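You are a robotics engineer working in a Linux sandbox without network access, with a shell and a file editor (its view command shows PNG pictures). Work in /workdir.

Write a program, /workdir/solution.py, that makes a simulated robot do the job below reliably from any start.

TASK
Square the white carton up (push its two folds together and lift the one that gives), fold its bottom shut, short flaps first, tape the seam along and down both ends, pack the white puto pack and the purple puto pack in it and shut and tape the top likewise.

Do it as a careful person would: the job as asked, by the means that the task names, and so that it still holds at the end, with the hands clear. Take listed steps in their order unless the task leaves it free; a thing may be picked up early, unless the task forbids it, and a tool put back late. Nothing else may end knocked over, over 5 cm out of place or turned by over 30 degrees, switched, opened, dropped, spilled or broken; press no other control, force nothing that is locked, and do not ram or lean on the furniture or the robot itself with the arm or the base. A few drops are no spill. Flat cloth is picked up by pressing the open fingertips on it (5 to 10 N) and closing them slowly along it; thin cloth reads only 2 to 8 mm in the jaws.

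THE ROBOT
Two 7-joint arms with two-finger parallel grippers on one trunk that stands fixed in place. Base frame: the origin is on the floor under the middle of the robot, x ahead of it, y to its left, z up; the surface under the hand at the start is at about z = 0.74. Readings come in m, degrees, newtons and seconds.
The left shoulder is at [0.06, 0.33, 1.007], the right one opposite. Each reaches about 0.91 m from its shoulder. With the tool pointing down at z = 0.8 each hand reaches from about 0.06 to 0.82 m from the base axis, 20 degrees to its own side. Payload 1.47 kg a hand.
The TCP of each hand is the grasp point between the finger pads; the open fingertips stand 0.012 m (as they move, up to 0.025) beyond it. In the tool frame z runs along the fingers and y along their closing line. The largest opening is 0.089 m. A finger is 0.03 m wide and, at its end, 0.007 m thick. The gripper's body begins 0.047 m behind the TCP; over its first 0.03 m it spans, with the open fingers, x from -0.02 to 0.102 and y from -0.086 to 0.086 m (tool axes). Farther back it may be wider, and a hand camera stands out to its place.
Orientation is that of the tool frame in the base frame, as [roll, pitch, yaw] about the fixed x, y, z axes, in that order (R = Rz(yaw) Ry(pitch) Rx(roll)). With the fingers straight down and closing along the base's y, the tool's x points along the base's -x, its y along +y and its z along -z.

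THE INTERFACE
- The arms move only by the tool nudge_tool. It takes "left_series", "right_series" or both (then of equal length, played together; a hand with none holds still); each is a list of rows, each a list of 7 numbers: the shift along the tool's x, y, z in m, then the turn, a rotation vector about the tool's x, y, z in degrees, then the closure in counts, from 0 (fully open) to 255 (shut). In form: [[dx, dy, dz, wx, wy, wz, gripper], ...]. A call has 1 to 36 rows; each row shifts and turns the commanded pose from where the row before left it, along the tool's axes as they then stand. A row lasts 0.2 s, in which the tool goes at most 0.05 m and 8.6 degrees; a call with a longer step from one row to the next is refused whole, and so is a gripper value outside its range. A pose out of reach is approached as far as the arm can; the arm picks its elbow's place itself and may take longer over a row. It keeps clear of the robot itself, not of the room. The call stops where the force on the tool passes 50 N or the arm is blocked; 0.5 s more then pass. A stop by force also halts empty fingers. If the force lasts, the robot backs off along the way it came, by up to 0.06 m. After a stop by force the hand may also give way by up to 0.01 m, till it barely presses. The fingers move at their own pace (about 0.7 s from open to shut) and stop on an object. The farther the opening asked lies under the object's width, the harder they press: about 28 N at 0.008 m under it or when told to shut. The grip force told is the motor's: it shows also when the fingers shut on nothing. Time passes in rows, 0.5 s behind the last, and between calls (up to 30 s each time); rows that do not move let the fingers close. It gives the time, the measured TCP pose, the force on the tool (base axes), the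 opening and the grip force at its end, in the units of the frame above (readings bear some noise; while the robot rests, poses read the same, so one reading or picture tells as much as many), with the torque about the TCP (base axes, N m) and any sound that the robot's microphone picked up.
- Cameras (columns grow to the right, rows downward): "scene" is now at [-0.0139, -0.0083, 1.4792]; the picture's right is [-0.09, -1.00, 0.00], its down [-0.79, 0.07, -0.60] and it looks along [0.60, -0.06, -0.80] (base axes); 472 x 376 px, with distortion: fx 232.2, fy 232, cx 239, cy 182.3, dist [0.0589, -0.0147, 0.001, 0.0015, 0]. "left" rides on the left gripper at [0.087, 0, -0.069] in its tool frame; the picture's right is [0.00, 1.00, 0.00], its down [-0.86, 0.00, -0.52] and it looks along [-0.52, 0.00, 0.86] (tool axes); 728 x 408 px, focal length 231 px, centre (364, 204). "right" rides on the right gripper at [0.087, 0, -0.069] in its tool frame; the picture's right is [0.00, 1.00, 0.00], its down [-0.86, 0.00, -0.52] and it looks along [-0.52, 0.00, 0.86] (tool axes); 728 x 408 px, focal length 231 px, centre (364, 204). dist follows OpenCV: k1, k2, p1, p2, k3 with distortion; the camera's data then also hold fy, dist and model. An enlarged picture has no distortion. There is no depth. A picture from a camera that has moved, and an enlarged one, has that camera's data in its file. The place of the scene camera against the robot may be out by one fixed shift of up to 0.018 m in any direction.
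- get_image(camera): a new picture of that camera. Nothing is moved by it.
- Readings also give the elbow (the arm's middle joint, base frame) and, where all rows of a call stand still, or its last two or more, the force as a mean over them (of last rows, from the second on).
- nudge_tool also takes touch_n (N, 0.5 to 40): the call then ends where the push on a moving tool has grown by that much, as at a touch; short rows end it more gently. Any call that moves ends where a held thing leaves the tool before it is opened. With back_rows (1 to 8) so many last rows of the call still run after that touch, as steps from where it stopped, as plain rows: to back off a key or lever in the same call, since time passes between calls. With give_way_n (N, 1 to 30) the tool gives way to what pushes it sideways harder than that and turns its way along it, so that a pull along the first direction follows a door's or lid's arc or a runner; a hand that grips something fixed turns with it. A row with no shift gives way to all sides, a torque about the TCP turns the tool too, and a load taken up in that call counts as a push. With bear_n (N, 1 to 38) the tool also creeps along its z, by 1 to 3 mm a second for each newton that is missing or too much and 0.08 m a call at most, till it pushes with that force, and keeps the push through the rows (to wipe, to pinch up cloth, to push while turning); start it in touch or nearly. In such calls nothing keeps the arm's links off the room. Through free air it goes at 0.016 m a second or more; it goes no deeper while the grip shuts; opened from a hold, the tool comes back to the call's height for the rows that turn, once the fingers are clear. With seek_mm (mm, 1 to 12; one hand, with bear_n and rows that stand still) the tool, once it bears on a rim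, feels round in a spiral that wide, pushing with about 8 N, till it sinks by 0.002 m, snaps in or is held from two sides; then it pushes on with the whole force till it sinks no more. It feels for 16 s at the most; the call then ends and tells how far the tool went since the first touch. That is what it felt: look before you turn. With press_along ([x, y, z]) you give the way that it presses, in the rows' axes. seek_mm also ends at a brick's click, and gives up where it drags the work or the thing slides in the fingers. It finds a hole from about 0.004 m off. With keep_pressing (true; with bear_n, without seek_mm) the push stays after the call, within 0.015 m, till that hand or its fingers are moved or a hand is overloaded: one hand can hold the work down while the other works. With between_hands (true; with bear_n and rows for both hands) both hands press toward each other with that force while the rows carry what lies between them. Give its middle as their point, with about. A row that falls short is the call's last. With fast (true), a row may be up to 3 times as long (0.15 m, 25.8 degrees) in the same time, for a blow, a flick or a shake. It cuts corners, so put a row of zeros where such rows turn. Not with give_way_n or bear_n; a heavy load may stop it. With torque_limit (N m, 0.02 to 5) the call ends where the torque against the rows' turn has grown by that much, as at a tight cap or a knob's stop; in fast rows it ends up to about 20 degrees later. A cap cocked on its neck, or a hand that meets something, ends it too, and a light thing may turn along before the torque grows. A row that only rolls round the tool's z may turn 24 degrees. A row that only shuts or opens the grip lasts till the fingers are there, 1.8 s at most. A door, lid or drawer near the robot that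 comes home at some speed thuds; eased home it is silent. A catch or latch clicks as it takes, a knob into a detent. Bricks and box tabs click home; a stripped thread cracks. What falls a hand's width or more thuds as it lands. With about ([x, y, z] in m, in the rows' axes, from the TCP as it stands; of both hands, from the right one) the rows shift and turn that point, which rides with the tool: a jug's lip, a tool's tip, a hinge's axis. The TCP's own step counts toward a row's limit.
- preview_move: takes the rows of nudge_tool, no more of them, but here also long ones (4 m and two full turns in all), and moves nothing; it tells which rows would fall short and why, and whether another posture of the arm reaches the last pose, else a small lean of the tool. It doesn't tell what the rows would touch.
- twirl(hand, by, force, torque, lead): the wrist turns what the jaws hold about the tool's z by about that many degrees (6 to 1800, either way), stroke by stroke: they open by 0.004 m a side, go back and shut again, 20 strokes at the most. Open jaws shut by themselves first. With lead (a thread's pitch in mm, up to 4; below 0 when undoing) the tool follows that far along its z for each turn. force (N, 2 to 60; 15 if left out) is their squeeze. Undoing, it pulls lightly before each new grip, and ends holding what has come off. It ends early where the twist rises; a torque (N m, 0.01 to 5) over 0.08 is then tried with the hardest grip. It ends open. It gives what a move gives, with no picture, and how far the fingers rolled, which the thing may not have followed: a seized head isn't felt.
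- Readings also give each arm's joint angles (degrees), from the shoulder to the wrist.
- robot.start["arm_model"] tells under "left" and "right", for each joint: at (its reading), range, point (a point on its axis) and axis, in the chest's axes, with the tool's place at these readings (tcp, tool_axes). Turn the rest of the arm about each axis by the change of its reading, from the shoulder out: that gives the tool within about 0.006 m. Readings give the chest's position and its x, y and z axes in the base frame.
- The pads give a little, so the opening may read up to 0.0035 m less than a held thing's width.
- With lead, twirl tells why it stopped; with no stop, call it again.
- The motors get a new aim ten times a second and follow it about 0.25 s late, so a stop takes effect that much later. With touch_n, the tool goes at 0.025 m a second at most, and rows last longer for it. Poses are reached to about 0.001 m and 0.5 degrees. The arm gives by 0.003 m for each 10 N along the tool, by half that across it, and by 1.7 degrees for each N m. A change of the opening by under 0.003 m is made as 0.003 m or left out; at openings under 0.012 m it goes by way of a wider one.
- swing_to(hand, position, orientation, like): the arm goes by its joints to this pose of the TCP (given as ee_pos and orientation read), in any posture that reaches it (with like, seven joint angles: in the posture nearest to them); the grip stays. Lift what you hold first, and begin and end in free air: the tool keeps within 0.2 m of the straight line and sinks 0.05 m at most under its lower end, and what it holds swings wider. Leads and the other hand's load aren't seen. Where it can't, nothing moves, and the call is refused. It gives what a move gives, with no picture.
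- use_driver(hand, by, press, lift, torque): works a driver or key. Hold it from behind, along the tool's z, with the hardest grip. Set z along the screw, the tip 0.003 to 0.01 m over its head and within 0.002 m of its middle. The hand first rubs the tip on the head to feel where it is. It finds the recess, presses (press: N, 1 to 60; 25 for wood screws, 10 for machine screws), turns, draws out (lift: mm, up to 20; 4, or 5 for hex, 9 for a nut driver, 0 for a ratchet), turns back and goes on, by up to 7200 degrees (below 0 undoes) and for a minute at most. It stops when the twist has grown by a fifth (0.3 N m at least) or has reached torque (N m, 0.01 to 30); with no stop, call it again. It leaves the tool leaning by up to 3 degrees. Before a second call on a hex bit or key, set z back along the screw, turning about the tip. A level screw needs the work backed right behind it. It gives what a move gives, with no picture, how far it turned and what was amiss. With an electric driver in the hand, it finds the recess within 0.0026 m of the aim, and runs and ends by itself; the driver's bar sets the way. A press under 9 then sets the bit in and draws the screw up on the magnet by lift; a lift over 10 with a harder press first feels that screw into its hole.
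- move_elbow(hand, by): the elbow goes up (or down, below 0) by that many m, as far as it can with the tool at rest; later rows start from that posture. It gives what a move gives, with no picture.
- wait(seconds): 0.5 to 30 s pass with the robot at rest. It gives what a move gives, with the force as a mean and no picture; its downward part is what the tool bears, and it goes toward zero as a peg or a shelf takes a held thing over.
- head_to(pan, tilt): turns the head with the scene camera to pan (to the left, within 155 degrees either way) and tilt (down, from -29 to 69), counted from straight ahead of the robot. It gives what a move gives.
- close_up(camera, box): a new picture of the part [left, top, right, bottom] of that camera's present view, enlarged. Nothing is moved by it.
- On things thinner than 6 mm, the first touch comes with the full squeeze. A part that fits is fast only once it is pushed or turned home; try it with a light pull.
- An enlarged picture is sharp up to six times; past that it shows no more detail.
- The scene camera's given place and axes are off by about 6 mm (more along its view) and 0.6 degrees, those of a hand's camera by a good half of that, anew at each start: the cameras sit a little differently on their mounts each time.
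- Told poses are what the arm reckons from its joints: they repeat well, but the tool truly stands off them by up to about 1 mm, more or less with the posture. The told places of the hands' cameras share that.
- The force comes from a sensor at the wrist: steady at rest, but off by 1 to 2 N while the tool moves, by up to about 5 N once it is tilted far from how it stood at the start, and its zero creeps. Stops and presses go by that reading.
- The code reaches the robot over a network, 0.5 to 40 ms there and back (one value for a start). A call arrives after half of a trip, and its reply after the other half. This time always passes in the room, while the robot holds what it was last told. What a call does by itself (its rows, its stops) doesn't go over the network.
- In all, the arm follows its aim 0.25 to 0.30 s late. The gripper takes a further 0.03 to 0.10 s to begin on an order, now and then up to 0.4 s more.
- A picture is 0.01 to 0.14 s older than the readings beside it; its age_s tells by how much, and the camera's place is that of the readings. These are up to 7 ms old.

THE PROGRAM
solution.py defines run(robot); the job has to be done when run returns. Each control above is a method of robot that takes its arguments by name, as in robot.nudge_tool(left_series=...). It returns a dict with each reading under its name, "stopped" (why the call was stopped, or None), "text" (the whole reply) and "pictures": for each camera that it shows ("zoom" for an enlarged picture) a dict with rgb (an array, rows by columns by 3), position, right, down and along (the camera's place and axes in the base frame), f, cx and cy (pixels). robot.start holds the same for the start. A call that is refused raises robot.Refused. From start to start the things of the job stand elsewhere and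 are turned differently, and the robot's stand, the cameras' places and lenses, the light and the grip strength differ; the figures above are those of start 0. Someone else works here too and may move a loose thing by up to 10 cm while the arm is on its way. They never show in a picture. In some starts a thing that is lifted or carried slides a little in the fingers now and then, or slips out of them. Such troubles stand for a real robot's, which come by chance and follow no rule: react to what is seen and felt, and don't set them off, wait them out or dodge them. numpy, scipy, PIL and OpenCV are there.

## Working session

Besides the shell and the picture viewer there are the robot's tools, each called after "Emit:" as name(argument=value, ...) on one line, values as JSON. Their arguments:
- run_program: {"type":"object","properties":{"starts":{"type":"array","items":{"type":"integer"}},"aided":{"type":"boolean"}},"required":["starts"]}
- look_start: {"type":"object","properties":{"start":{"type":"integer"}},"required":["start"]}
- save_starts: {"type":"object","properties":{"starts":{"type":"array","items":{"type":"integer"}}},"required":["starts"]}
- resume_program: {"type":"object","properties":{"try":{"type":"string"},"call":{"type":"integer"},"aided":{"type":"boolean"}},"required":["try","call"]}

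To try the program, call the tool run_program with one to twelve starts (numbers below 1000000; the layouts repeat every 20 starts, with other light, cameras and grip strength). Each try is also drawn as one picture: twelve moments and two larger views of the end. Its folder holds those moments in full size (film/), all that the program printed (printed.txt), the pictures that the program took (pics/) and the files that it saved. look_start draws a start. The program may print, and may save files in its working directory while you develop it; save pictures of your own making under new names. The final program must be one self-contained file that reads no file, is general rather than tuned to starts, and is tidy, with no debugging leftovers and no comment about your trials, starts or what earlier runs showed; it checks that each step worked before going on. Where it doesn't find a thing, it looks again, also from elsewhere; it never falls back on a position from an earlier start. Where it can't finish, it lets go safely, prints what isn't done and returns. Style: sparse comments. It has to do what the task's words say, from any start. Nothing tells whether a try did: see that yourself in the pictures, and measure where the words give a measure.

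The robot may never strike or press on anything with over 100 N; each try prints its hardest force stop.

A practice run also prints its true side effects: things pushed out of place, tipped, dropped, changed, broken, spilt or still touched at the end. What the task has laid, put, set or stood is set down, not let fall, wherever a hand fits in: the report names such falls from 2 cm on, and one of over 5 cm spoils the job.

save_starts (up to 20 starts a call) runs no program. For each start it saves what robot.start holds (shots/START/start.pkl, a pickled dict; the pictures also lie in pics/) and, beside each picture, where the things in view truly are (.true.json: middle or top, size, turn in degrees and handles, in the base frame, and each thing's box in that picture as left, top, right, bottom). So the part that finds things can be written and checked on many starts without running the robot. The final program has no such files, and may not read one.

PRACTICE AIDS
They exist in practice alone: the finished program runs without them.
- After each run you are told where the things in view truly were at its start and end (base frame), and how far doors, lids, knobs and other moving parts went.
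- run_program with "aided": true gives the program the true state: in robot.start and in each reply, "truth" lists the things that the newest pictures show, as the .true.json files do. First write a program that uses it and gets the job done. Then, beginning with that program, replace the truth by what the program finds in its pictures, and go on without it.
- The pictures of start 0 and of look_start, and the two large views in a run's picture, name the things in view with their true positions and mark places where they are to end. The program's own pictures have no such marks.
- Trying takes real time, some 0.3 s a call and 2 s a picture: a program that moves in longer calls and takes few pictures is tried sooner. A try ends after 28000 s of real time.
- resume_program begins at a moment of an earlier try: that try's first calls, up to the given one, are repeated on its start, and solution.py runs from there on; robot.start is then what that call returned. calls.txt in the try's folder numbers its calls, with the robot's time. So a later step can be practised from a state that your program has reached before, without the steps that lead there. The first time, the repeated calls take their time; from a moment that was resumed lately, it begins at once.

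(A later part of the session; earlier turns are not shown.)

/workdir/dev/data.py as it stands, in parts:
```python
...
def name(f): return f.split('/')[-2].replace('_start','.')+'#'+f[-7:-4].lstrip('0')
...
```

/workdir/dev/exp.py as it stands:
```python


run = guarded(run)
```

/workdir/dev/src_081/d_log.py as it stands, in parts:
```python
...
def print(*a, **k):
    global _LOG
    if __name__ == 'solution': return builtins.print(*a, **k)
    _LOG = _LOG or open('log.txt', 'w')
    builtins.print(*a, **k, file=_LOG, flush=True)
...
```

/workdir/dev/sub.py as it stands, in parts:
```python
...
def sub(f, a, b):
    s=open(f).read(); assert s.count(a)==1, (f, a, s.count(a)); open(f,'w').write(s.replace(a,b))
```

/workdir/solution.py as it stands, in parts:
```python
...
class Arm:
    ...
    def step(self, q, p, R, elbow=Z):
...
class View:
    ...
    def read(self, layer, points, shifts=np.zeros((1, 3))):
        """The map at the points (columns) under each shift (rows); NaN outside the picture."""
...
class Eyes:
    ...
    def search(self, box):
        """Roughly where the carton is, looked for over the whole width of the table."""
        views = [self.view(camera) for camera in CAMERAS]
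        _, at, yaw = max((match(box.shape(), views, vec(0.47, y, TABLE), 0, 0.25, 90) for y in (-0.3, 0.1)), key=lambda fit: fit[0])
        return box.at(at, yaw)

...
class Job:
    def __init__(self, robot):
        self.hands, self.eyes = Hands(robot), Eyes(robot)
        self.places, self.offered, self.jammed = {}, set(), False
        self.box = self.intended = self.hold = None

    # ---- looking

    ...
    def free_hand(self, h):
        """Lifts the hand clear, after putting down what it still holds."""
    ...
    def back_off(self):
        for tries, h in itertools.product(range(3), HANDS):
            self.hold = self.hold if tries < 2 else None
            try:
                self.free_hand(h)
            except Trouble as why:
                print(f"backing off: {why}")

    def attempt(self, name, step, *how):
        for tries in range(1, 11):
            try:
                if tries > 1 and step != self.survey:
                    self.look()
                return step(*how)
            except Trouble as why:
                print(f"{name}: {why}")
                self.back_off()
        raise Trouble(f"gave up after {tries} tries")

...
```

View /workdir/dev/m.png

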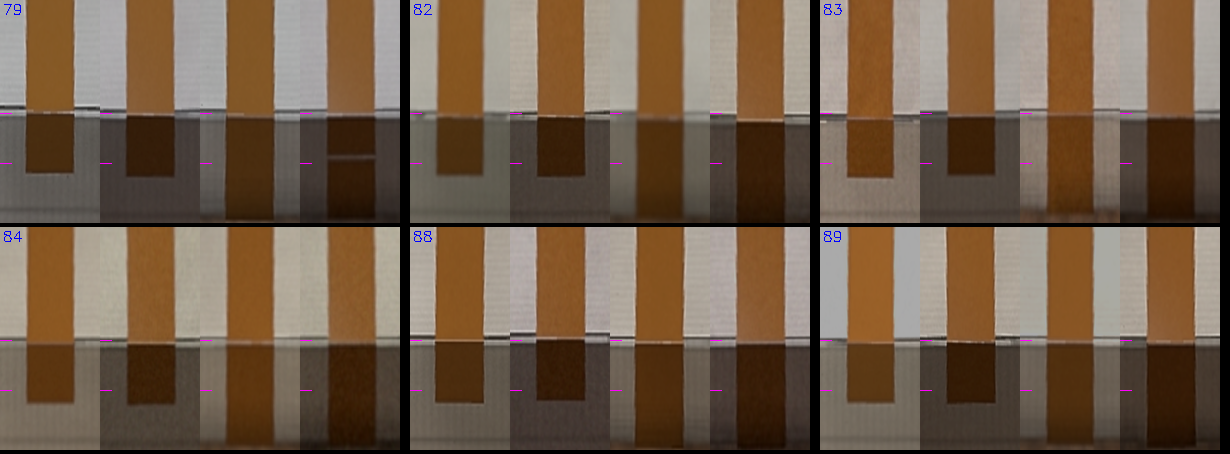

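```bash
cd /workdir; cp -r dev/src dev/src_082; cat dev/build.sh; dev/build.sh final; wc solution.py; sed -n 1,330p solution.py
```

```text
#!/bin/bash
# build.sh: solution.py for practice (with logging and dev/exp.py); build.sh final: without them
cd /workdir; S=dev/src; cat $S/a_motion.py $S/b_see.py $S/b_eyes.py $S/c_job.py > solution.py
[ "$1" = final ] || cat $S/d_log.py dev/exp.py >> solution.py; python3 -m py_compile solution.py
 1470  9176 73901 solution.py
import itertools
import re

import cv2
import numpy as np
from scipy import ndimage
from scipy.spatial.transform import Rotation

X, Y, Z = np.eye(3)
HANDS = ("left", "right")
SIDE = {"left": 1, "right": -1}
TABLE = 0.74
OPENING = 0.0887
ELBOW_BOUND = -0.54           # the right elbow stays left of this, off the wall
TIP = 0.0245                  # shut fingertips beyond the TCP
CAMERA = np.array([0.09, 0, -0.08])


class Trouble(Exception):
    """A step did not come out as it should."""


class OutOfReach(Trouble):
    """No posture of the arm suits a move, so that it wasn't begun."""


def vec(*a):
    return np.array(a, float)


def unit(a):
    return a / np.linalg.norm(a)


def cos(deg):
    return np.cos(np.radians(deg))


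def sin(deg):
    return np.sin(np.radians(deg))


def turn(axis, deg):
    return Rotation.from_rotvec(unit(axis) * np.radians(deg)).as_matrix()


def heading(deg):
    return vec(cos(deg), sin(deg), 0)


def wrap(deg, period=360):
    return (deg + period / 2) % period - period / 2


def frame(z, x):
    z = unit(z)
    x = unit(x - z * (x @ z))
    return np.column_stack([x, np.cross(z, x), z])


def rotvec(R):
    return Rotation.from_matrix(R).as_rotvec()


def closure(gap):
    return int(round(255 * (1 - gap / OPENING)))


class Arm:
    """Kinematics of one arm, to choose postures that last through a move."""

    def __init__(self, model, chest):
        self.zero = np.radians(model["at"])
        self.limits = np.radians(model["range"])
        self.points = np.array(model["point"]) + chest
        self.axes = np.array([unit(np.array(a, float)) for a in model["axis"]])
        self.tcp = np.array(model["tcp"]) + chest
        self.tool = np.array(model["tool_axes"]).T

    def chain(self, q):
        turns = Rotation.from_rotvec(self.axes * (q - self.zero)[:, None]).as_matrix()
        R, t, points, axes = np.eye(3), np.zeros(3), [], []
        for r, point, axis in zip(turns, self.points, self.axes):
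            points.append(R @ point + t)
            axes.append(R @ axis)
            t, R = t + R @ (point - r @ point), R @ r
        return R @ self.tcp + t, R @ self.tool, np.array(points), np.array(axes)

    def step(self, q, p, R, elbow=Z):
        at, tool, points, axes = self.chain(q)
        J = np.vstack([np.cross(axes, at - points).T, 0.3 * axes.T])
        miss = np.r_[p - at, 0.3 * rotvec(R @ tool.T)]
        size = np.linalg.norm(miss)
        dq = J.T @ np.linalg.solve(J @ J.T + 1e-4 * np.eye(6), miss * min(1, 0.1 / (size + 1e-9)))
        idle = np.linalg.svd(J)[2][-1]
        rise = idle[:3] @ np.cross(axes[:3], points[3] - points[:3]) @ elbow
        return dq, size, idle * np.clip(3 * rise, -0.1, 0.1)

    def solve(self, q, p, R, elbow):
        """A posture near q for the pose, with the elbow drawn that way."""
        for i in range(50):
            dq, miss, drift = self.step(q, p, R, elbow)
            q = np.clip(q + dq + drift * (i < 42), *self.limits.T)
        return q if miss < 0.002 else None

    def room(self, q):
        """Degrees to the nearest joint limit; less with a straight wrist or the elbow near wall or mast."""
        limit = np.degrees(np.minimum(q - self.limits[:, 0], self.limits[:, 1] - q)).min()
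        x, y, _ = self.chain(q)[2][3]
        return min(limit, 8 + abs(np.degrees(q[5])), 500 * (y - ELBOW_BOUND), 500 * (np.hypot(x + 0.08, y) - 0.1))

    def sweep(self, q0, q1):
        """How far to the right the hand or the elbow gets in a swing between two postures."""
        chains = [self.chain(q) for q in np.linspace(q0, q1, 12)[1:-1]]
        return min(y for p, R, joints, _ in chains for _, y, _ in (p + 0.02 * R[:, 2], p + R @ CAMERA, joints[3])) - 0.03

    def follow(self, q, poses):
        """The posture after these poses, and the least room on the way."""
        p0, R0 = self.chain(q)[:2]
        margin = 90.0
        for p, R, *_ in poses:
            w = rotvec(R @ R0.T)
            n = 1 + int(max(np.linalg.norm(p - p0) / 0.04, np.linalg.norm(w) / 0.15))
            for s in np.arange(1, n + 1) / n:
                for _ in range(3):
                    dq, miss, _ = self.step(q, p0 + s * (p - p0), Rotation.from_rotvec(s * w).as_matrix() @ R0)
                    q = q + dq
                margin = min(margin, self.room(q) if miss < 0.003 else -90)
            if margin < 0:
                break
            p0, R0 = p, R
        return q, margin


class Hands:
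    """Moves the tools through poses (position, axes[, closure]) of the base frame."""

    def __init__(self, robot):
        self.robot, self.now = robot, robot.start
        chest = vec(*robot.start["chest position"])
        self.arms = {h: Arm(robot.start["arm_model"][h], chest) for h in HANDS}
        self.aim = {h: self.pose(h) for h in HANDS}
        self.grip = {h: max(0, closure(self.gap(h))) for h in HANDS}
        self.zero = {h: vec(*self.now[h + "_wrist_force"]) for h in HANDS}
        self.load = dict.fromkeys(HANDS)
        self.wall = -0.6

    def pose(self, h):
        R = Rotation.from_euler("xyz", self.now[h + "_orientation"], degrees=True).as_matrix()
        return vec(*self.now[h + "_ee_pos"]), R

    def force(self, h):
        return vec(*self.now[h + "_wrist_force"]) - self.zero[h]

    def tare(self, *hands):
        for h in hands:
            self.zero[h] = vec(*self.now[h + "_wrist_force"])

    def heard(self, sound):
        return any(line.startswith("heard") and sound in line for line in self.now["text"].splitlines())

    def gap(self, h):
        return self.now[h + "_finger_gap"]

    def joints(self, h):
        return np.radians(self.now[h + "_joint angles"])

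    def wait(self, seconds):
        self.now = self.robot.wait(seconds=seconds)

    def rows(self, paths, step, twist):
        rows, stages, at = {h: [] for h in paths}, [], dict(self.aim)
        for number, stage in enumerate(zip(*paths.values())):
            legs, n = {}, 1
            for h, (p, R, *grip) in zip(paths, stage):
                self.grip[h] = grip[0] if grip else self.grip[h]
                p0, R0 = at[h]
                legs[h], at[h] = (R0, p - p0, rotvec(R0.T @ R)), (p, R)
                n = max(n, np.linalg.norm(p - p0) / step, np.degrees(np.linalg.norm(legs[h][2])) / twist)
            n = int(np.ceil(n - 1e-6))
            stages += [number] * n
            for h, (R0, shift, w) in legs.items():
                for i in range(n):
                    R = R0 @ Rotation.from_rotvec(w * i / n).as_matrix()
                    rows[h].append([*(R.T @ shift / n).tolist(), *np.degrees(w / n).tolist(), self.grip[h]])
        return rows, stages, at

    def move(self, paths, step=0.03, twist=7.0, touch=None):
        """Plays the hands' paths together. Returns whether a touch of that force ended them."""
        if "right" in paths:
            self.mind_wall(paths["right"])
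        rows, stages, end = self.rows(paths, step, twist)
        began = {h: (self.aim[h][0], np.linalg.norm(self.force(h))) for h in paths}
        size = int(np.ceil(len(stages) / np.ceil(len(stages) / 36)))
        for i in range(0, len(stages), size):
            series = {h + "_series": r[i:i + size] for h, r in rows.items()}
            self.now = self.robot.nudge_tool(**series, **({"touch_n": touch} if touch else {}))
            stopped, short = self.now["stopped"], "out of reach" in self.now["text"]
            if stopped or short:
                break
        self.aim = {**end, **{h: self.pose(h) for h in paths if stopped or short}}
        if stopped and touch and "as much as was asked" in stopped:
            return True
        lost = re.search(r"row (\d+) \((\w+) hand\): the held thing left", stopped or "")
        if lost and not self.load[lost[2]]:
            # Fingers that merely bear on the carton count as holding it.
            h, stage = lost[2], stages[min(i + int(lost[1]), len(stages)) - 1]
            if h not in paths:
                aim, self.aim[h] = self.aim[h], self.pose(h)
                self.go(h, aim)
            return self.move({h: path[stage:] for h, path in paths.items()}, step, twist, touch)
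        if stopped or short:
            raise Trouble(stopped or "an arm fell short of its aim")
        for h, (start, load) in began.items():
            if max(load, np.linalg.norm(self.force(h))) < 3:
                self.trim(h, end[h][0] - start)
        return False

    def mind_wall(self, path):
        arm, q = self.arms["right"], self.joints("right")
        before, after = (arm.chain(posture)[2][3:5, 1].min() for posture in (q, arm.follow(q, path)[0]))
        if after < min(self.wall + 0.07, ELBOW_BOUND, before - 0.01):
            raise Trouble("the right arm would meet the wall")

    def trim(self, h, way):
        """Rows are relative, so a miss after a long free move shows how the aim is really turned."""
        (p, R), at = self.aim[h], self.pose(h)[0]
        if np.linalg.norm(way) > 0.06 and np.linalg.norm(at - p) > 0.0012:
            self.aim[h] = at, Rotation.from_rotvec(np.cross(way, at - p) / (way @ way + 0.02)).as_matrix() @ R

    def go(self, h, *path, **how):
        return self.move({h: path}, **how)

    def shift(self, shifts, **how):
        return self.move({h: [(self.aim[h][0] + d, self.aim[h][1])] for h, d in shifts.items()}, **how)

    def bear(self, h, way, force, give):
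        """Presses on until the tool pushes that way with the force; it gives by about so many mm per N."""
        for _ in range(10):
            lack = force + self.force(h) @ way
            if lack < 1.5:
                return
            self.shift({h: way * min(lack * give / 1000, 0.004)}, step=0.003)
        raise Trouble(f"the {h} hand finds nothing to bear on")

    def close(self, h, grip):
        self.go(h, (*self.aim[h], grip))

    def swing(self, h, p, R, q, halve=True):
        """Changes to the posture by the joints: further left if the wall is near, in halves if need be."""
        arm, start = self.arms[h], self.aim[h][0]
        lack = self.wall + 0.03 - arm.sweep(self.joints(h), q)
        if lack > 0 and max(p[1], start[1]) < -0.3:
            aside = (lack + 0.02) * Y
            self.shift({h: aside})
            self.swing(h, p + aside, R, arm.follow(q, [(p + aside, R)])[0], halve)
            return self.go(h, (p, R))
        angles = Rotation.from_matrix(R).as_euler("xyz", degrees=True)
        try:
            self.now = self.robot.swing_to(hand=h, position=p.tolist(), orientation=angles.tolist(),
                                           like=np.degrees(q).tolist())
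        except self.robot.Refused as why:
            halfway = (self.joints(h) + q) / 2
            at, axes = arm.chain(halfway)[:2]
            if not halve or np.linalg.norm(at - (start + p) / 2) > 0.25:
                raise Trouble(f"the {h} arm can't swing there: {why}")
            self.swing(h, vec(*at[:2], max(at[2], min(p[2], start[2]))), axes, halfway, False)
            return self.swing(h, p, R, q, False)
        if self.now["stopped"] or np.linalg.norm(self.pose(h)[0] - p) > 0.01:
            self.aim[h] = self.pose(h)
            raise Trouble(self.now["stopped"] or f"the {h} arm's swing fell short")
        self.aim[h] = (p, R)
        rise = arm.chain(q)[2][3, 2] - self.now[h + "_elbow"][2]
        if abs(rise) > 0.025:
            self.now = self.robot.move_elbow(hand=h, by=rise)

    def adopt(self, h, posture, *poses, elbow=np.zeros(3)):
        """Swings to the last pose so that going back through them leads to that posture at the first."""
        q = self.arms[h].solve(np.radians(posture), *poses[0][:2], elbow)
        if q is None:
            raise OutOfReach(f"out of the {h} arm's reach")
        self.swing(h, *poses[-1][:2], self.arms[h].follow(q, poses)[0])

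    def posture(self, h, path):
        """A posture at the path's start, elbow high, from which the arm can follow all of it."""
        arm, best = self.arms[h], (0, None)
        for aside, roll in itertools.product((0, 20, -20, 40, -40), (0, -110, 110)):
            q = arm.solve(np.radians([0, 0, 0, 110, 0, 70, roll]), *path[0][:2], cos(aside) * Z + sin(aside) * Y)
            margin = -90 if q is None else arm.follow(q, path)[1]
            if margin > best[0] + 2:
                best = (margin, q)
            if best[0] > 18:
                break
        if best[1] is None:
            raise OutOfReach(f"out of the {h} arm's reach")
        return best

    def easiest(self, h, paths):
        """The number of the first path that the arm follows with ease, or else of the best."""
        margins = []
        for path in paths:
            try:
                margins.append(self.posture(h, path)[0])
            except OutOfReach:
                margins.append(0)
            if margins[-1] > 10:
                break
        return int(np.argmax(margins))

    def travel(self, paths):
        """Goes through free air to the start of each path: straight if the posture stays good."""
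        straight = {}
        for h, path in paths.items():
            arm, (margin, q) = self.arms[h], self.posture(h, path)
            reached, room = arm.follow(self.joints(h), path[:1])
            room = min(room, arm.follow(reached, path)[1])
            drop = arm.chain(q)[2][3, 2] - arm.chain(reached)[2][3, 2]
            half_turn = np.linalg.norm(rotvec(path[0][1] @ self.aim[h][1].T)) > 2.9
            if room < min(15, margin - 3) or drop > 0.02 or half_turn:
                self.swing(h, *path[0][:2], q)
            p, R, *grip = path[0]
            if not (np.allclose(p, self.aim[h][0]) and np.allclose(R, self.aim[h][1]) and grip in ([], [self.grip[h]])):
                straight[h] = path[:1]
        if straight:
            self.move(straight, step=0.04, twist=8.0)
        self.tare(*paths)


# ---- pictures
```

```bash
cd /workdir; cat dev/src/b_see.py dev/src/b_eyes.py
```

```text
# ---- pictures

WOOD = vec(0.25, 0.24)                    # hues as (ln R/G, ln G/B)
HUES = np.array([(0.03, 0.06), (0.75, 0.09), (0.75, 0.09), (0.41, 0.62), (0.32, -0.5)])
CARD, HUB, RED, AMBER, PURPLE, YELLOW, LIGHT, RED_GREEN, GREEN_BLUE, OTHER = range(10)


class View:
    """A camera's picture as maps: how much each pixel is of each hue, and how light."""

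    def __init__(self, picture, shift=0, cast=(0, 0)):
        self.origin = vec(*picture["position"]) + shift
        self.axes = np.array([picture["right"], picture["down"], picture["along"]], float)
        self.lens = picture["f"], picture.get("fy", picture["f"]), picture["cx"], picture["cy"]
        self.distortion = picture.get("dist", (0, 0))[:2]
        log = np.log(cv2.GaussianBlur(np.float32(picture["rgb"]), (0, 0), 0.8) + 6)
        a, b = (log[..., i] - log[..., i + 1] - np.float32(WOOD[i] + cast[i]) for i in (0, 1))
        lit = np.clip(2 * (log.max(2) - 3), 0, 1)
        self.maps = [np.float32(lit * np.clip(np.minimum(a * u + b * v, 1) - abs(a * v - b * u), 0, 1))
                     for u, v in (HUES - WOOD) / ((HUES - WOOD) ** 2).sum(1, keepdims=True)]
        self.maps += [lit * np.maximum(b + 0.2 - 1.5 * abs(a + 0.17), 0), log[..., 1], a, b]
        self.reddish = a - b > 0.2

    def read(self, layer, points, shifts=np.zeros((1, 3))):
        """The map at the points (columns) under each shift (rows); NaN outside the picture."""
        x, y, z = np.float32(self.axes @ shifts.T)[:, :, None] + np.float32(self.axes @ (points - self.origin).T)[:, None]
        z = np.maximum(z, 0.01)
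        x, y = x / z, y / z
        (fx, fy, cx, cy), (k1, k2) = self.lens, self.distortion
        r2 = np.minimum(x * x + y * y, 3)
        bulge = 1 + k1 * r2 + k2 * r2 * r2
        return cv2.remap(self.maps[layer], np.float32(cx + fx * bulge * x), np.float32(cy + fy * bulge * y),
                         cv2.INTER_LINEAR, borderValue=np.nan)

    def contrast(self, line):
        """How clearly an edge or a streak shows along a straight line of points."""
        away = line[0] - self.origin
        across = unit(np.cross(line[-1] - line[0], away)) * max(0.003, 1.2 * np.linalg.norm(away) / self.lens[0])
        light = self.read(LIGHT, line, np.outer((1, -1, 0), across))
        return abs(np.nan_to_num(np.tanh(6 * (light - np.roll(light, 1, 0)))).mean(1)).max()

    def rays(self, pixels):
        return np.c_[(pixels - self.lens[2:]) / self.lens[:2], np.ones(len(pixels))] @ self.axes

    def red_patch(self):
        """The point of the table under something broad and red; None if there is nothing like it."""
        pixels = np.argwhere(ndimage.binary_opening(self.maps[RED] > 0.1, np.ones((7, 7))))[:, ::-1]
        if len(pixels) < 300:
            return None
        ray = np.median(self.rays(pixels), 0)
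        return self.origin + ray * (TABLE + 0.05 - self.origin[2]) / ray[2] - 0.05 * Z

    def hub(self, normal):
        """The middle of the gun's red hub if it faces that way, and by how much it is then out of round."""
        outlines = cv2.findContours(np.uint8(self.reddish), cv2.RETR_EXTERNAL, cv2.CHAIN_APPROX_NONE)[0]
        rim = max(outlines, key=lambda o: cv2.contourArea(o) ** 2 / len(o) ** 2, default=np.zeros((0, 1, 2)))[:, 0]
        rim = rim[rim[:, 1] > 1]
        if len(rim) < 150:
            return None, np.inf
        rays, plane = self.rays(rim), frame(normal, self.axes[0])
        flat = (rays / -(rays @ normal)[:, None]) @ plane[:, :2]
        middle = np.linalg.lstsq(np.c_[2 * flat, np.ones(len(flat))], (flat ** 2).sum(1), rcond=None)[0][:2]
        radii = np.linalg.norm(flat - middle, axis=1)
        return self.origin + 0.038 / radii.mean() * plane @ vec(*middle, -1), radii.std() / radii.mean()


class Prism:
    """A convex outline (anticlockwise) drawn out from low to high, as a part of a thing's shape."""

    def __init__(self, hue, outline, low, high, axes=np.eye(3), origin=np.zeros(3)):
        foot, top = (origin + np.c_[outline, np.full(len(outline), z)] @ axes.T for z in (low, high))
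        sides = np.cross(np.roll(foot, -1, 0) - foot, axes[:, 2])
        self.hue = hue
        self.normals = np.vstack([sides / np.linalg.norm(sides, axis=1, keepdims=True), -axes[:, 2], axes[:, 2]])
        self.bounds = (self.normals * np.vstack([foot, foot[0], top[0]])).sum(1)
        self.edges = np.vstack([foot, top, foot]), np.vstack([np.roll(foot, -1, 0), np.roll(top, -1, 0), top])

    def cast(self, eye, rays):
        """How far along each ray it is met, and its normal there."""
        facing = rays @ self.normals.T + 1e-12
        reach = (self.bounds - self.normals @ eye) / facing
        entry = np.where(facing < 0, reach, 0)
        met = entry.max(1) < np.where(facing > 0, reach, np.inf).min(1)
        return np.where(met, entry.max(1), np.inf), self.normals[entry.argmax(1)]


def oblong(x0, x1, y0, y1):
    return np.array([(x0, y0), (x1, y0), (x1, y1), (x0, y1)])


def disc(x, y, radius, corners=16):
    return vec(x, y) + radius * np.array([heading(360 * i / corners)[:2] for i in range(corners)])


class Probes:
    """Pairs of points astride the edges of a shape as a camera sees it, with the hues that they should show."""

    def __init__(self, shape, eye, astride, spacing):
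        starts, ends = (np.vstack([part.edges[i] for part in shape]) for i in (0, 1))
        counts = np.int32(np.cumsum(np.linalg.norm(ends - starts, axis=1)) / spacing)
        counts = np.diff(np.r_[0, counts])
        edge = np.repeat(np.arange(len(counts)), counts)
        points = starts[edge] + np.concatenate([(np.arange(n) + 0.5) / max(n, 1) for n in counts])[:, None] * (ends - starts)[edge]
        across = np.cross((ends - starts)[edge], points - eye)
        across *= astride / np.linalg.norm(across, axis=1, keepdims=True)
        one = np.vstack([points + across, points - across])
        other = np.roll(one, len(points), 0)
        depths, normals = map(np.array, zip(*(part.cast(eye, one - eye) for part in shape)))
        first, depth = depths.argmin(0), depths.min(0)
        hue = np.where(depth < np.inf, np.array([part.hue for part in shape])[first], OTHER)
        normal = normals[first, np.arange(len(one))]
        border = hue != np.roll(hue, len(points))
        crease = ((normal * np.roll(normal, len(points), 0)).sum(1) < 0.9) | (np.roll(depth, len(points)) > depth + 0.04)
        self.borders = [(h, one[border & (hue == h)], other[border & (hue == h)]) for h in set(hue[border]) - {OTHER}]
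        self.fills = [(h, one[~border & (hue == h)][::4]) for h in set(hue[~border]) - {OTHER}]
        marked = ((border | crease) & (hue != OTHER)).reshape(2, -1).any(0)
        self.marks = (points + across)[marked], (points - across)[marked]
        self.runs = np.flatnonzero(np.diff(edge[marked], prepend=-1))

    def score(self, view, R, shifts, shading):
        """How well the picture shows them when turned by R and shifted; shading is the weight of light against hue."""
        read = lambda layer, points: view.read(layer, points @ R.T, shifts)
        if not self.borders:
            return 0.0
        fit = np.prod([np.maximum(np.nan_to_num(np.tanh(1.5 * (read(h, inner) - read(h, outer)))).mean(1), 0) + 0.01
                       for h, inner, outer in self.borders], 0) ** (1 / len(self.borders))
        if shading:
            steps = np.nan_to_num(np.tanh(5 * (read(LIGHT, self.marks[0]) - read(LIGHT, self.marks[1]))))
            fit = (1 - shading) * fit + shading * abs(np.add.reduceat(steps, self.runs, 1)).sum(1) / steps.shape[1]
        if self.fills:
            filled = np.nan_to_num(np.hstack([read(h, points) for h, points in self.fills]), nan=0.7).mean(1)
            fit = fit * filled ** min(1, 2 - 2 * shading)
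        return fit


def match(shape, views, at, yaw, reach, swivel, stance=np.eye(3), shading=0.0):
    """The best (score, place, yaw) of a shape that slides and swivels around the given ones."""
    ticks = np.linspace(-reach, reach, 2 * int(np.clip(reach / 0.01, 4, 15)) + 1)
    pitch = ticks[1] - ticks[0]
    shifts = at + np.array([(x, y, 0) for x in ticks for y in ticks])
    yaws = yaw + np.linspace(-swivel, swivel, 2 * int(np.clip(swivel / 6, 3, 30)) + 1)
    scores = np.zeros((len(yaws), len(shifts)))
    for view in views:
        astride = max(0.9 * pitch, 1.5 * np.linalg.norm(view.origin - at) / view.lens[0])
        for i, angle in enumerate(yaws):
            R = turn(Z, angle) @ stance
            if i == 0 or swivel > 10:
                middle = R if swivel > 10 else turn(Z, yaw) @ stance
                probes = Probes(shape, middle.T @ (view.origin - at), astride, 3 * astride)
            scores[i] += probes.score(view, R, shifts, shading) / len(views)
    weights = np.maximum(scores - 0.9 * scores.max(), 0) ** 2
    i, j = np.unravel_index(scores.argmax(), scores.shape)
    weights *= (abs(np.arange(len(yaws)) - i) < 3)[:, None] & (np.linalg.norm(shifts - shifts[j], axis=1) < 2.5 * pitch)
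    weights[i, j] += 1e-9
    return scores[i, j], weights.sum(0) @ shifts / weights.sum(), weights.sum(1) @ yaws / weights.sum()


def refine(shape, view, at, yaw, stance=np.eye(3), stages=((0.028, 9, 0.1), (0.01, 4, 0.3), (0.004, 1.5, 0.5))):
    fit = 0, at, yaw
    for reach, swivel, shading in stages:
        fit = match(shape, [view], *fit[1:], reach, swivel, stance, shading)
    return fit


# ---- the things

CAMERAS = (*HANDS, "scene")
PACKS, GUN = ("white pack", "purple pack"), "tape gun"
BUN = 0.048                               # from one bun of a pack to the next
FORWARD = frame(-Z, X)                    # tool down, its camera on the far side
HELD = turn(Y, -46.5) @ FORWARD           # the tool on the gun, whose tail then bears on the palm
ROLLER = vec(0.1415, -0.0505, 0.030)      # in the gun's frame: x to the nose, z off its plate
HANDLE, BUTT, ROLL = vec(-0.058, -0.017, 0.0294), vec(-0.128, -0.017, 0.03), vec(0.035, 0.011, 0.051)
LYING = ("right way up", "over")
OPEN, SHUT = (0, 0, 0, 0), (90, 90, 90, 90)


def gun_shape(plate):
    outline = np.array([(-0.041, -0.032), (0.144, -0.058), (0.148, -0.04), (0.06, 0.024), (-0.041, 0.024)])
    return [Prism(RED, oblong(-0.152, -0.026, -0.028, -0.006), 0.014, 0.044), Prism(plate, outline, 0, 0.003),
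            Prism(AMBER, disc(*ROLL[:2], 0.055, 20), 0.005, 0.05), Prism(HUB, disc(*ROLL[:2], 0.038, 20), 0.004, 0.051)]


# How the gun may lie: its shape, its axes and the height of its origin.
STANCES = {"right way up": (gun_shape(OTHER), np.eye(3), 0),
           "over": (gun_shape(CARD), turn(X, 180), 0.056),
           "on roll and butt": (gun_shape(OTHER), turn(Y, -22) @ turn(X, -90), 0.052),
           "on roll and nose": (gun_shape(OTHER), turn(Y, 50) @ turn(X, -90), 0.089),
           "on nose and butt": (gun_shape(OTHER), turn(Y, -7) @ turn(X, 90), 0.046)}


class Place:
    """Where and how a loose thing lies."""

    def __init__(self, centre, yaw, stance="right way up", score=1.0, view=None):
        self.centre, self.yaw, self.stance = vec(centre[0], centre[1], TABLE), yaw, stance
        self.score, self.view = score, view

    def near(self, other, distance):
        return np.linalg.norm(self.centre - other.centre) < distance

    def of_gun(self, point):
        """Where a point of the gun's frame is, keeping its height."""
        lying = STANCES[self.stance][1] @ point
        return self.centre + turn(Z, self.yaw) @ vec(*lying[:2], point[2])


class Box(Place):
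    """The carton, with the angles of its front flaps (near, right, far, left when on top) and back flaps."""

    HEIGHTS = {"flat": 0.004, "lying": 0.078, "inverted": 0.1255, "upright": 0.0515}

    def __init__(self, centre, yaw, stance, flaps=OPEN, back=0):
        super().__init__(centre, yaw, stance)
        self.flaps, self.back = flaps, back
        self.far, self.left = heading(yaw), heading(yaw + 90)
        self.height = self.HEIGHTS[stance]
        self.top = self.centre + (self.height + 0.05) * Z
        self.face = self.top + 0.0015 * Z

    def at(self, centre, yaw):
        return Box(centre, yaw, self.stance, self.flaps, self.back)

    def folded(self, flaps):
        return Box(self.centre, self.yaw, self.stance, flaps, self.back)

    def shape(self):
        axis, across = (-X, Z) if self.stance in ("flat", "lying") else (Z, X)
        skew = 2 if self.stance == "flat" else 90
        rise, middle = 0.153 * (sin(skew) * across - cos(skew) * Y), self.height * Z
        corners = [middle + side * 0.1115 * Y + level * rise / 2 for side, level in ((1, -1), (-1, -1), (-1, 1), (1, 1))]
        panels = []
        for a, b, angle in zip(corners, np.roll(corners, -1, 0), self.flaps):
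            along, half, centre = unit(b - a), np.linalg.norm(b - a) / 2, (a + b) / 2
            inward = np.cross(along, axis) * np.sign(np.cross(along, axis) @ (middle - a))
            hinge = (0.05 if half > 0.1 else 0.047) * axis
            for origin, way, length, width in (
                    (centre - 0.05 * axis, axis, 0.1, half),
                    (centre + hinge, cos(angle) * axis + sin(angle) * inward, 0.0755, half - 0.002),
                    (centre - hinge, sin(self.back) * inward - cos(self.back) * axis, 0.0755, half - 0.002)):
                panels.append(Prism(CARD, oblong(0, length, -width, width), -0.0015, 0.0015,
                                    np.column_stack([way, along, np.cross(way, along)]), origin))
        return panels


class Eyes:
    """Finds the things in pictures and judges the work on the carton."""

    def __init__(self, robot):
        self.robot = robot
        self.scene_shift, self.bias = np.zeros(3), np.zeros(3)
        self.casts = {camera: np.zeros(2) for camera in CAMERAS}

    def view(self, camera):
        picture = self.robot.get_image(camera=camera)["pictures"][camera]
        return View(picture, self.scene_shift * (camera == "scene"), self.casts[camera])

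    def balance(self, flat):
        """Takes each camera's colour cast from the white of the flat carton."""
        line = flat.centre + np.outer(np.linspace(-0.14, 0.14, 15), flat.left)
        for camera, view in zip(CAMERAS, self.views):
            light, *hue = (view.read(layer, line, np.outer(np.linspace(-0.08, 0.08, 9), flat.far))
                           for layer in (LIGHT, RED_GREEN, GREEN_BLUE))
            lit = light > np.nan_to_num(light).max() - 0.4
            if lit.sum() > 20:
                self.casts[camera] += WOOD + np.median(np.array(hue)[:, lit], 1) - HUES[CARD]

    def pack(self, name, around):
        """A pack near that point, known by its row of four buns with a yellow strip on each; None if it isn't seen."""
        view, cell = self.view("left"), 0.002
        ticks = cell * np.arange(-160, 161)
        plan = lambda layer: view.read(layer, around + 0.04 * Z + np.outer(ticks, Y), np.outer(ticks, X))
        ring = np.float32(abs(np.hypot(*np.mgrid[-9:10, -9:10]) - 8) < 1)
        about = lambda values: cv2.filter2D(np.nan_to_num(values), -1, ring / ring.sum())
        yellow = np.nan_to_num(plan(YELLOW))
        strip = np.maximum(cv2.GaussianBlur(yellow, (0, 0), 2) - about(yellow), 0)
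        purple = np.clip(3 * about(plan(PURPLE)), 0, 1)
        white = np.clip(2 * about(plan(CARD)), 0, 1) * (1 - purple)
        # Much else is white, so that a white bun counts for little without its strip.
        body, bare = (purple, 0.75) if name == "purple pack" else (white, 0.2)
        buns = np.where(np.isnan(plan(LIGHT)), 0.3, body * (bare + 0.75 * np.tanh(12 * strip) + 0.3 * strip))
        best = Place(around, 0, score=0)
        for yaw in np.arange(-90, 90, 1.5):
            row = sum(weight * cv2.warpAffine(buns, np.c_[np.eye(2), k * BUN / cell * heading(yaw)[1::-1]], buns.shape)
                      for k, weight in zip(np.arange(-2.5, 3), (-0.1, 0.25, 0.25, 0.25, 0.25, -0.1)))
            if row.max() > best.score:
                i, j = np.unravel_index(row.argmax(), row.shape)
                best = Place(around + vec(ticks[i], ticks[j], 0), yaw, score=row.max())
        return best if best.score > 0.68 else None

    def gun(self, camera):
        """The tape gun, in whichever way it lies; None if it isn't seen."""
        view = self.view(camera)
        around, best = view.red_patch(), None
        for stance, (shape, axes, height) in STANCES.items() if around is not None else ():
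            fit = match(shape, [view], around + height * Z, 0, 0.15, 180, axes)
            fit = match(shape, [view], *fit[1:], 0.06, 10, axes)
            score, at, yaw = refine(shape, view, *fit[1:], axes)
            if score > (best.score if best else 0.11):
                best = Place(at, wrap(yaw), stance, score, view)
        return best

    @staticmethod
    def table_end(gun):
        """How far the table goes to the right of the gun."""
        ys = gun.centre[1] - np.arange(0.08, 0.35, 0.004)
        line = np.array([(gun.centre[0], y, TABLE) for y in ys])
        grey = np.nan_to_num(gun.view.read(CARD, line, np.outer(np.linspace(0, 0.15, 9), X))).mean(0) > 0.3
        return ys[grey.argmax() if grey.any() else -1]

    def search(self, box):
        """Roughly where the carton is, looked for over the whole width of the table."""
        views = [self.view(camera) for camera in CAMERAS]
        _, at, yaw = max((match(box.shape(), views, vec(0.47, y, TABLE), 0, 0.25, 90) for y in (-0.3, 0.1)), key=lambda fit: fit[0])
        return box.at(at, yaw)

    def carton(self, *guesses):
        """The guess that the carton is most like, at the place where it is seen; None if it isn't."""
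        self.views = [self.view(camera) for camera in CAMERAS]
        fits = []
        for box in guesses:
            shape = box.shape()
            _, at, yaw = match(shape, self.views, box.centre, box.yaw, 0.15, 36)
            _, at, yaw = match(shape, self.views, at, yaw, 0.024, 6, shading=0.7)
            scores, places, yaws = zip(*(refine(shape, view, at, yaw, stages=((0.009, 2.5, 0.8), (0.004, 1.2, 0.8)))
                                         for view in self.views))
            fits.append((np.mean(scores), box, places, yaws))
        score, box, places, yaws = max(fits, key=lambda fit: fit[0])
        if score < 0.25:
            return None
        centre = (places[0] + places[1]) / 2 - self.bias
        for view, place in zip(self.views, places):
            view.origin += centre - place
        self.scene_shift = np.clip(self.scene_shift + centre - places[2], -0.035, 0.035)
        return box.at(centre, (yaws[0] + yaws[1]) / 2)

    def moved(self, box):
        views = [self.view(camera) for camera in CAMERAS]
        score, at, _ = match(box.shape(), views, box.centre, box.yaw, 0.12, 18)
        return np.linalg.norm(at - box.centre) > 0.02 and score > 1.4 * match(box.shape(), views, box.centre, box.yaw, 0.01, 2)[0]

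    def reversed(self, flat):
        """Whether the slots between the flat carton's upper flaps lie right of its middle."""
        line = flat.centre + 0.006 * Z + np.outer(np.r_[-0.12:-0.055:14j, 0.055:0.12:14j], flat.far)

        def darkness(side):
            shifts = np.outer(0.035 * side + np.linspace(-0.012, 0.012, 25), flat.left)
            light = [np.nan_to_num(view.read(LIGHT, line, shifts)).mean(1) for view in self.views[:2]]
            return (np.median(light, 1) - np.min(light, 1)).sum()

        return darkness(-1) > 2 * darkness(1)

    def flap(self, box, out):
        """The angle at which the free edge of the flap on that side shows best."""
        half, width, low = (0.0765, 0.1, 0) if abs(out @ box.far) > 0.5 else (0.1115, 0.06, 0.003)
        hinge = box.top + half * out - low * Z + np.outer(np.linspace(-width, width, 20), np.cross(Z, out))
        return max(range(-20, 101, 5),
                   key=lambda a: sum(view.contrast(hinge + 0.0755 * (cos(a) * Z - sin(a) * out)) for view in self.views))

    def taped(self, box):
        """Whether tape covers the seam and runs down both ends."""
        astride = np.outer((-0.008, 0.008), box.far)
        for view, out in zip(self.views, (box.left, -box.left)):
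            seam = box.face + np.outer(np.linspace(0, 0.1, 20), out)
            tail = box.face + 0.113 * out - np.outer(np.linspace(0.015, 0.035, 10), Z)
            if min((view.read(AMBER, line, astride) > 0.25).mean() for line in (seam, tail)) < 0.85:
                return False
        return True

    def inside(self, name, box):
        seen = self.pack(name, box.centre + 0.007 * Z)
        return seen is not None and seen.near(box, 0.07)

    def held_gun(self, p, R):
        """The tool's axes in the frame of the gun that it holds, and the hub's place in the tool's frame."""
        view = self.view("right")
        axes = min((turn(Y, pitch) @ HELD for pitch in np.arange(-30, 30, 0.5)), key=lambda a: view.hub(R @ a[2])[1])
        hub, miss = view.hub(R @ axes[2])
        if miss > 0.03:
            raise Trouble("the tape gun isn't seen in the hand")
        return axes, R.T @ (hub - p)
```

```bash
cd /workdir; python3 -m pyflakes solution.py 2>&1 | head; python3 - <<'E'
import ast,collections,re
src=open('solution.py').read(); t=ast.parse(src)
names=collections.Counter(); defs=[]
for n in ast.walk(t):
    if isinstance(n,ast.Name) and isinstance(n.ctx,ast.Load): names[n.id]+=1
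    if isinstance(n,ast.Attribute) and isinstance(n.ctx,ast.Load): names[n.attr]+=1
for n in ast.walk(t):
    if isinstance(n,(ast.FunctionDef,ast.ClassDef)) and not names[n.name] and not n.name.startswith('__'): print('unused def',n.name)
    if isinstance(n,ast.Name) and isinstance(n.ctx,ast.Store) and not names[n.id] and n.id!='_': print('unused name',n.id,n.lineno)
    if isinstance(n,ast.Attribute) and isinstance(n.ctx,ast.Store) and not names[n.attr]: print('unused attr',n.attr,n.lineno)
    if isinstance(n,(ast.Import,ast.ImportFrom)):
        for a in n.names:
            if not names[a.asname or a.name]: print('unused import',a.name)
    if isinstance(n,ast.FunctionDef):
        used={m.id for m in ast.walk(n) if isinstance(m,ast.Name) and isinstance(m.ctx,ast.Load)}
        for a in n.args.args:
            if a.arg not in used and a.arg!='self': print('unused arg',n.name,a.arg)
        for m in ast.walk(n):
            if isinstance(m,ast.Name) and isinstance(m.ctx,ast.Store) and m.id not in used and m.id!='_': print('unused local',n.name,m.id)
print(max(len(l) for l in src.splitlines()), sum(len(l)>130 for l in src.splitlines()))
print([l for l in src.splitlines() if re.search(r'open\(|pickle|truth|print\(',l)])
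E
cat dev/sub.py; cat dev/src/d_log.py | head -90
```

```text
python3.13: No module named pyflakes
unused def run
133 4
['                print(f"backing off: {why}")', '                print(f"{name}: {why}")', '            print(f"Not done: {name} ({why}), nor the steps after it.")', '    print("The carton is squared, packed, shut and taped.")']
A,B,E,C=('/workdir/dev/src/'+n for n in ('a_motion.py','b_see.py','b_eyes.py','c_job.py'))
def sub(f, a, b):
    s=open(f).read(); assert s.count(a)==1, (f, a, s.count(a)); open(f,'w').write(s.replace(a,b))


import inspect
np.set_printoptions(precision=3, suppress=True, linewidth=200)
import builtins, traceback
_LOG = None
def print(*a, **k):
    global _LOG
    if __name__ == 'solution': return builtins.print(*a, **k)
    _LOG = _LOG or open('log.txt', 'w')
    builtins.print(*a, **k, file=_LOG, flush=True)
def guarded(fn):
    def run(robot):
        try: fn(robot)
        except Exception as e:
            print(traceback.format_exc()); builtins.print('FAILED', repr(e)[:200], [f'{f.name}:{f.lineno}' for f in traceback.extract_tb(e.__traceback__)][-5:])
    return run
def _where():
    f = [x for x in inspect.stack(0) if x.frame.f_locals.get('self').__class__.__name__ == 'Job']
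    return f"{f[0].function}:{f[0].lineno}" if f else ''
def _logged(fn):
    def w(self, *a, **k):
        hs = [a[0]] if isinstance(a[0], str) else list(a[0])
        try:
            return fn(self, *a, **k)
        finally:
            n = self.now; o = f"{n['time']:.0f} {_where()} {'SW' if fn.__name__ == 'swing' else ''}"
            for h in hs:
                p = self.pose(h)[0]; e = (p - self.aim[h][0]) * 1000
                o += f" {h[0]}{p} F{self.force(h)}" + (f" e{e.round(0)}" if np.linalg.norm(e) > 2 else '')
                if fn.__name__ == 'swing' or k.get('step') == 0.04: o += f" q{np.degrees(self.joints(h)).round(0)}"
            extra = [l for l in n.get('text', '').split('\n') if not l.startswith(('time', 'left_', 'right_', 'chest', 'head', 'stopped', 'truth')) and 'joints allow' not in l and l.strip()]
            if extra: o += ' !! ' + ' | '.join(extra)[:400]
            print(' '.join(o.replace('. ', ' ').replace('.]', ']').replace('[ ', '[').split()), (n['stopped'] or '').replace('the force on the tool changed by as much as was asked', 'touch').replace('stopped in ', '').split(';')[0][:90], n.get('sound') or '')
    return w
Hands.move = _logged(Hands.move); Hands.swing = _logged(Hands.swing)
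_init = Hands.__init__
def _hands(self, robot):
    if 'arm_model' not in robot.start: robot.start['arm_model'] = ARM_MODEL
    _init(self, robot)
    for h in HANDS:
        if self.now[h + '_grip_force'] > 5: self.grip[h] = 255 if self.gap(h) < 0.04 else 125
Hands.__init__ = _hands
ARM_MODEL = {"left": {"at": [40.29, -7.44, -11.89, 121.38, -1.65, 65.94, -150.81], "range": [[-175.0, 175.0], [-116.0, 118.0], [-175.0, 175.0], [-3.0, 181.0], [-175.0, 175.0], [-95.0, 178.0], [-175.0, 175.0]], "point": [[0.06, 0.33, 0.0], [0.06, 0.33, 0.0], [0.031, 0.3545, 0.2905], [0.0769, 0.3299, 0.2972], [0.3786, 0.164, 0.2281], [0.3786, 0.164, 0.2281], [0.4449, 0.1269, 0.1311]], "axis": [[0.0, 0.0, -1.0], [0.6466, 0.7628, 0.0], [0.0988, -0.0838, -0.9916], [0.477, 0.8785, -0.0267], [-0.7971, 0.4452, 0.4081], [0.4874, 0.8732, -0.0004], [0.0006, 0.0001, 1.0]], "slides": [False, False, False, False, False, False, False], "tcp": [0.4448, 0.1269, -0.0187], "tool_axes": [[-1.0, -0.0004, 0.0006], [-0.0004, 1.0, -0.0001], [-0.0006, -0.0001, -1.0]]}, "right": {"at": [81.35, -31.15, -48.09, 121.83, -23.01, 80.95, -138.48], "range": [[-175.0, 175.0], [-116.0, 118.0], [-175.0, 175.0], [-3.0, 181.0], [-175.0, 175.0], [-95.0, 178.0], [-175.0, 175.0]], "point": [[0.06, -0.33, 0.0], [0.06, -0.33, 0.0], [0.0372, -0.4798, 0.2508], [0.0804, -0.456, 0.2689], [0.362, -0.2469, 0.2853], [0.362, -0.2469, 0.2853], [0.4189, -0.1966, 0.1883]], "axis": [[0.0, 0.0, 1.0], [-0.9886, 0.1504, 0.0], [-0.0778, -0.5114, 0.8558], [-0.5646, 0.7301, 0.3849], [0.7391, 0.6548, -0.1578], [-0.6633, 0.7484, -0.0012], [0.0004, -0.0012, -1.0]], "slides": [False, False, False, False, False, False, False], "tcp": [0.419, -0.1968, 0.0385], "tool_axes": [[-1.0, -0.0004, -0.0004], [-0.0004, 1.0, -0.0012], [0.0004, -0.0012, -1.0]]}}


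# vision logging: every view is saved with the truth, where there is one
import pickle
_T, _N = {}, [0]
def _view(self, camera):
    r = self.robot.get_image(camera=camera); p = dict(r['pictures'][camera]); fresh = set()
    for t in r.get('truth') or []: _T[t['name']] = t; fresh.add(t['name'])
    _N[0] += 1; q = dict(p); q['rgb'] = cv2.imencode('.png', np.asarray(p['rgb']))[1]
    pickle.dump(dict(where=_where(), by=inspect.stack(0)[1].function, camera=camera, pics={camera: q}, truth=dict(_T), fresh=fresh, shift=self.scene_shift, cast=self.casts[camera]), open(f'view{_N[0]:03d}.pkl', 'wb'))
    return View(p, self.scene_shift * (camera == "scene"), self.casts[camera])
Eyes.view = _view
def _box_truth(stance):
    P = lambda n: vec(*_T['white carton ' + n]['centre'])
    if stance == 'flat':
        a, b = P('left wall'), P('back wall'); u = unit((b - a) * [1, 1, 0]); return a + .111 * u, np.degrees(np.arctan2(u[1], u[0])) + 90
    a, b = P('left wall'), P('right wall'); d = a - b
    return (a + b) / 2, wrap(np.degrees(np.arctan2(d[1], d[0])) - 90, 180)
def _told(name):
    fn = getattr(Eyes, name)
    def w(self, *a, **k):
        r = fn(*a, **k) if name == 'table_end' else fn(self, *a, **k); o = r
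        try:
            if isinstance(r, Box):
                o = f"{r.stance} {r.centre[:2]} {r.yaw:.1f}"
                c, y = _box_truth(r.stance); o += f" err{((r.centre - c)[:2] * 1000).round()} {wrap(r.yaw - y):.1f}"
            elif isinstance(r, Place):
                a = (GUN,) if name == 'gun' else a
                o = f"{a[0]} {r.stance.split()[0]} {r.centre[:2]} {r.yaw:.0f} s={r.score:.2f}"
                t = _T['red tape gun' if a[0] == GUN else a[0].replace(' ', ' puto ')]
                o += f" err{((r.centre - t['centre'])[:2] * 1000).round()} {wrap(r.yaw - t['yaw'], 180):.0f} t{t.get('tilt')}"
            elif name == 'held_gun':
                o = f"pitch {np.degrees(rotvec(r[0] @ HELD.T)[1]):.1f} grip {((ROLL - r[0] @ r[1] - HANDLE) * 1000).round()}"
        except KeyError: pass
        if name != 'moved' or r: print(f'   V{_N[0]}', 'thing' if name in ('pack', 'gun') else name, o)
        return r
    setattr(Eyes, name, w)
for _n in 'pack gun table_end search carton moved reversed flap taped inside held_gun'.split(): _told(_n)
```

```bash
cd /workdir/dev; python3 - <<'E'
from sub import *
sub(A,'import itertools\n','"""Squares a flat carton, shuts and tapes its bottom, packs two puto packs in it, and shuts and tapes its top."""\n\nimport itertools\n')
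sub(C,"""        self.box = self.intended = self.hold = None
""","""        self.box = self.intended = self.hold = None
        self.troubles = Trouble, robot.Refused
""")
sub(C,"""                self.free_hand(h)
            except Trouble as why:""","""                self.free_hand(h)
            except self.troubles as why:""")
sub(C,"""                return step(*how)
            except Trouble as why:""","""                return step(*how)
            except self.troubles as why:""")
E
cd ..; dev/build.sh final; awk 'length>126 {print FILENAME": "FNR": "$0}' solution.py; grep -n "Refused" dev/fake.py
```

```text
solution.py: 433:         points = starts[edge] + np.concatenate([(np.arange(n) + 0.5) / max(n, 1) for n in counts])[:, None] * (ends - starts)[edge]
solution.py: 644:         _, at, yaw = max((match(box.shape(), views, vec(0.47, y, TABLE), 0, 0.25, 90) for y in (-0.3, 0.1)), key=lambda fit: fit[0])
solution.py: 670:         return np.linalg.norm(at - box.centre) > 0.02 and score > 1.4 * match(box.shape(), views, box.centre, box.yaw, 0.01, 2)[0]
solution.py: 743:         return vec(np.clip(at[0] - 0.04, 0.3, 0.62), max(at[1], self.hands.wall + 0.12), TABLE + 0.32), turn(Y, -31) @ FORWARD, 0
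solution.py: 866:             hands.go("left", (vec(*p[:2], high), R), (vec(*place[:2], high), FORWARD), (place + (self.held_at + 0.06) * Z, FORWARD))
solution.py: 973:         arc = ((15, 0.010, 8), (25, 0.007, 8), (40, 0.004, 8), (55, 0.003, 18), (70, 0.002, 27), (82, 0.002, 35), (92, 0.003, 41))
solution.py: 975:                     "left": [finger("left", toe + 0.008 * (sin(tilt) - sin(8)) * Z, tilt) for *_, tilt in arc]}, step=0.008, twist=3)
solution.py: 1328:         hands.adopt("right", TAKING_POSTURE, *[self.on_gun(self.places[GUN], HANDLE, HELD, up) for up in (0, 0.05)], *self.ascent)
9:    class Refused(Exception): pass
```

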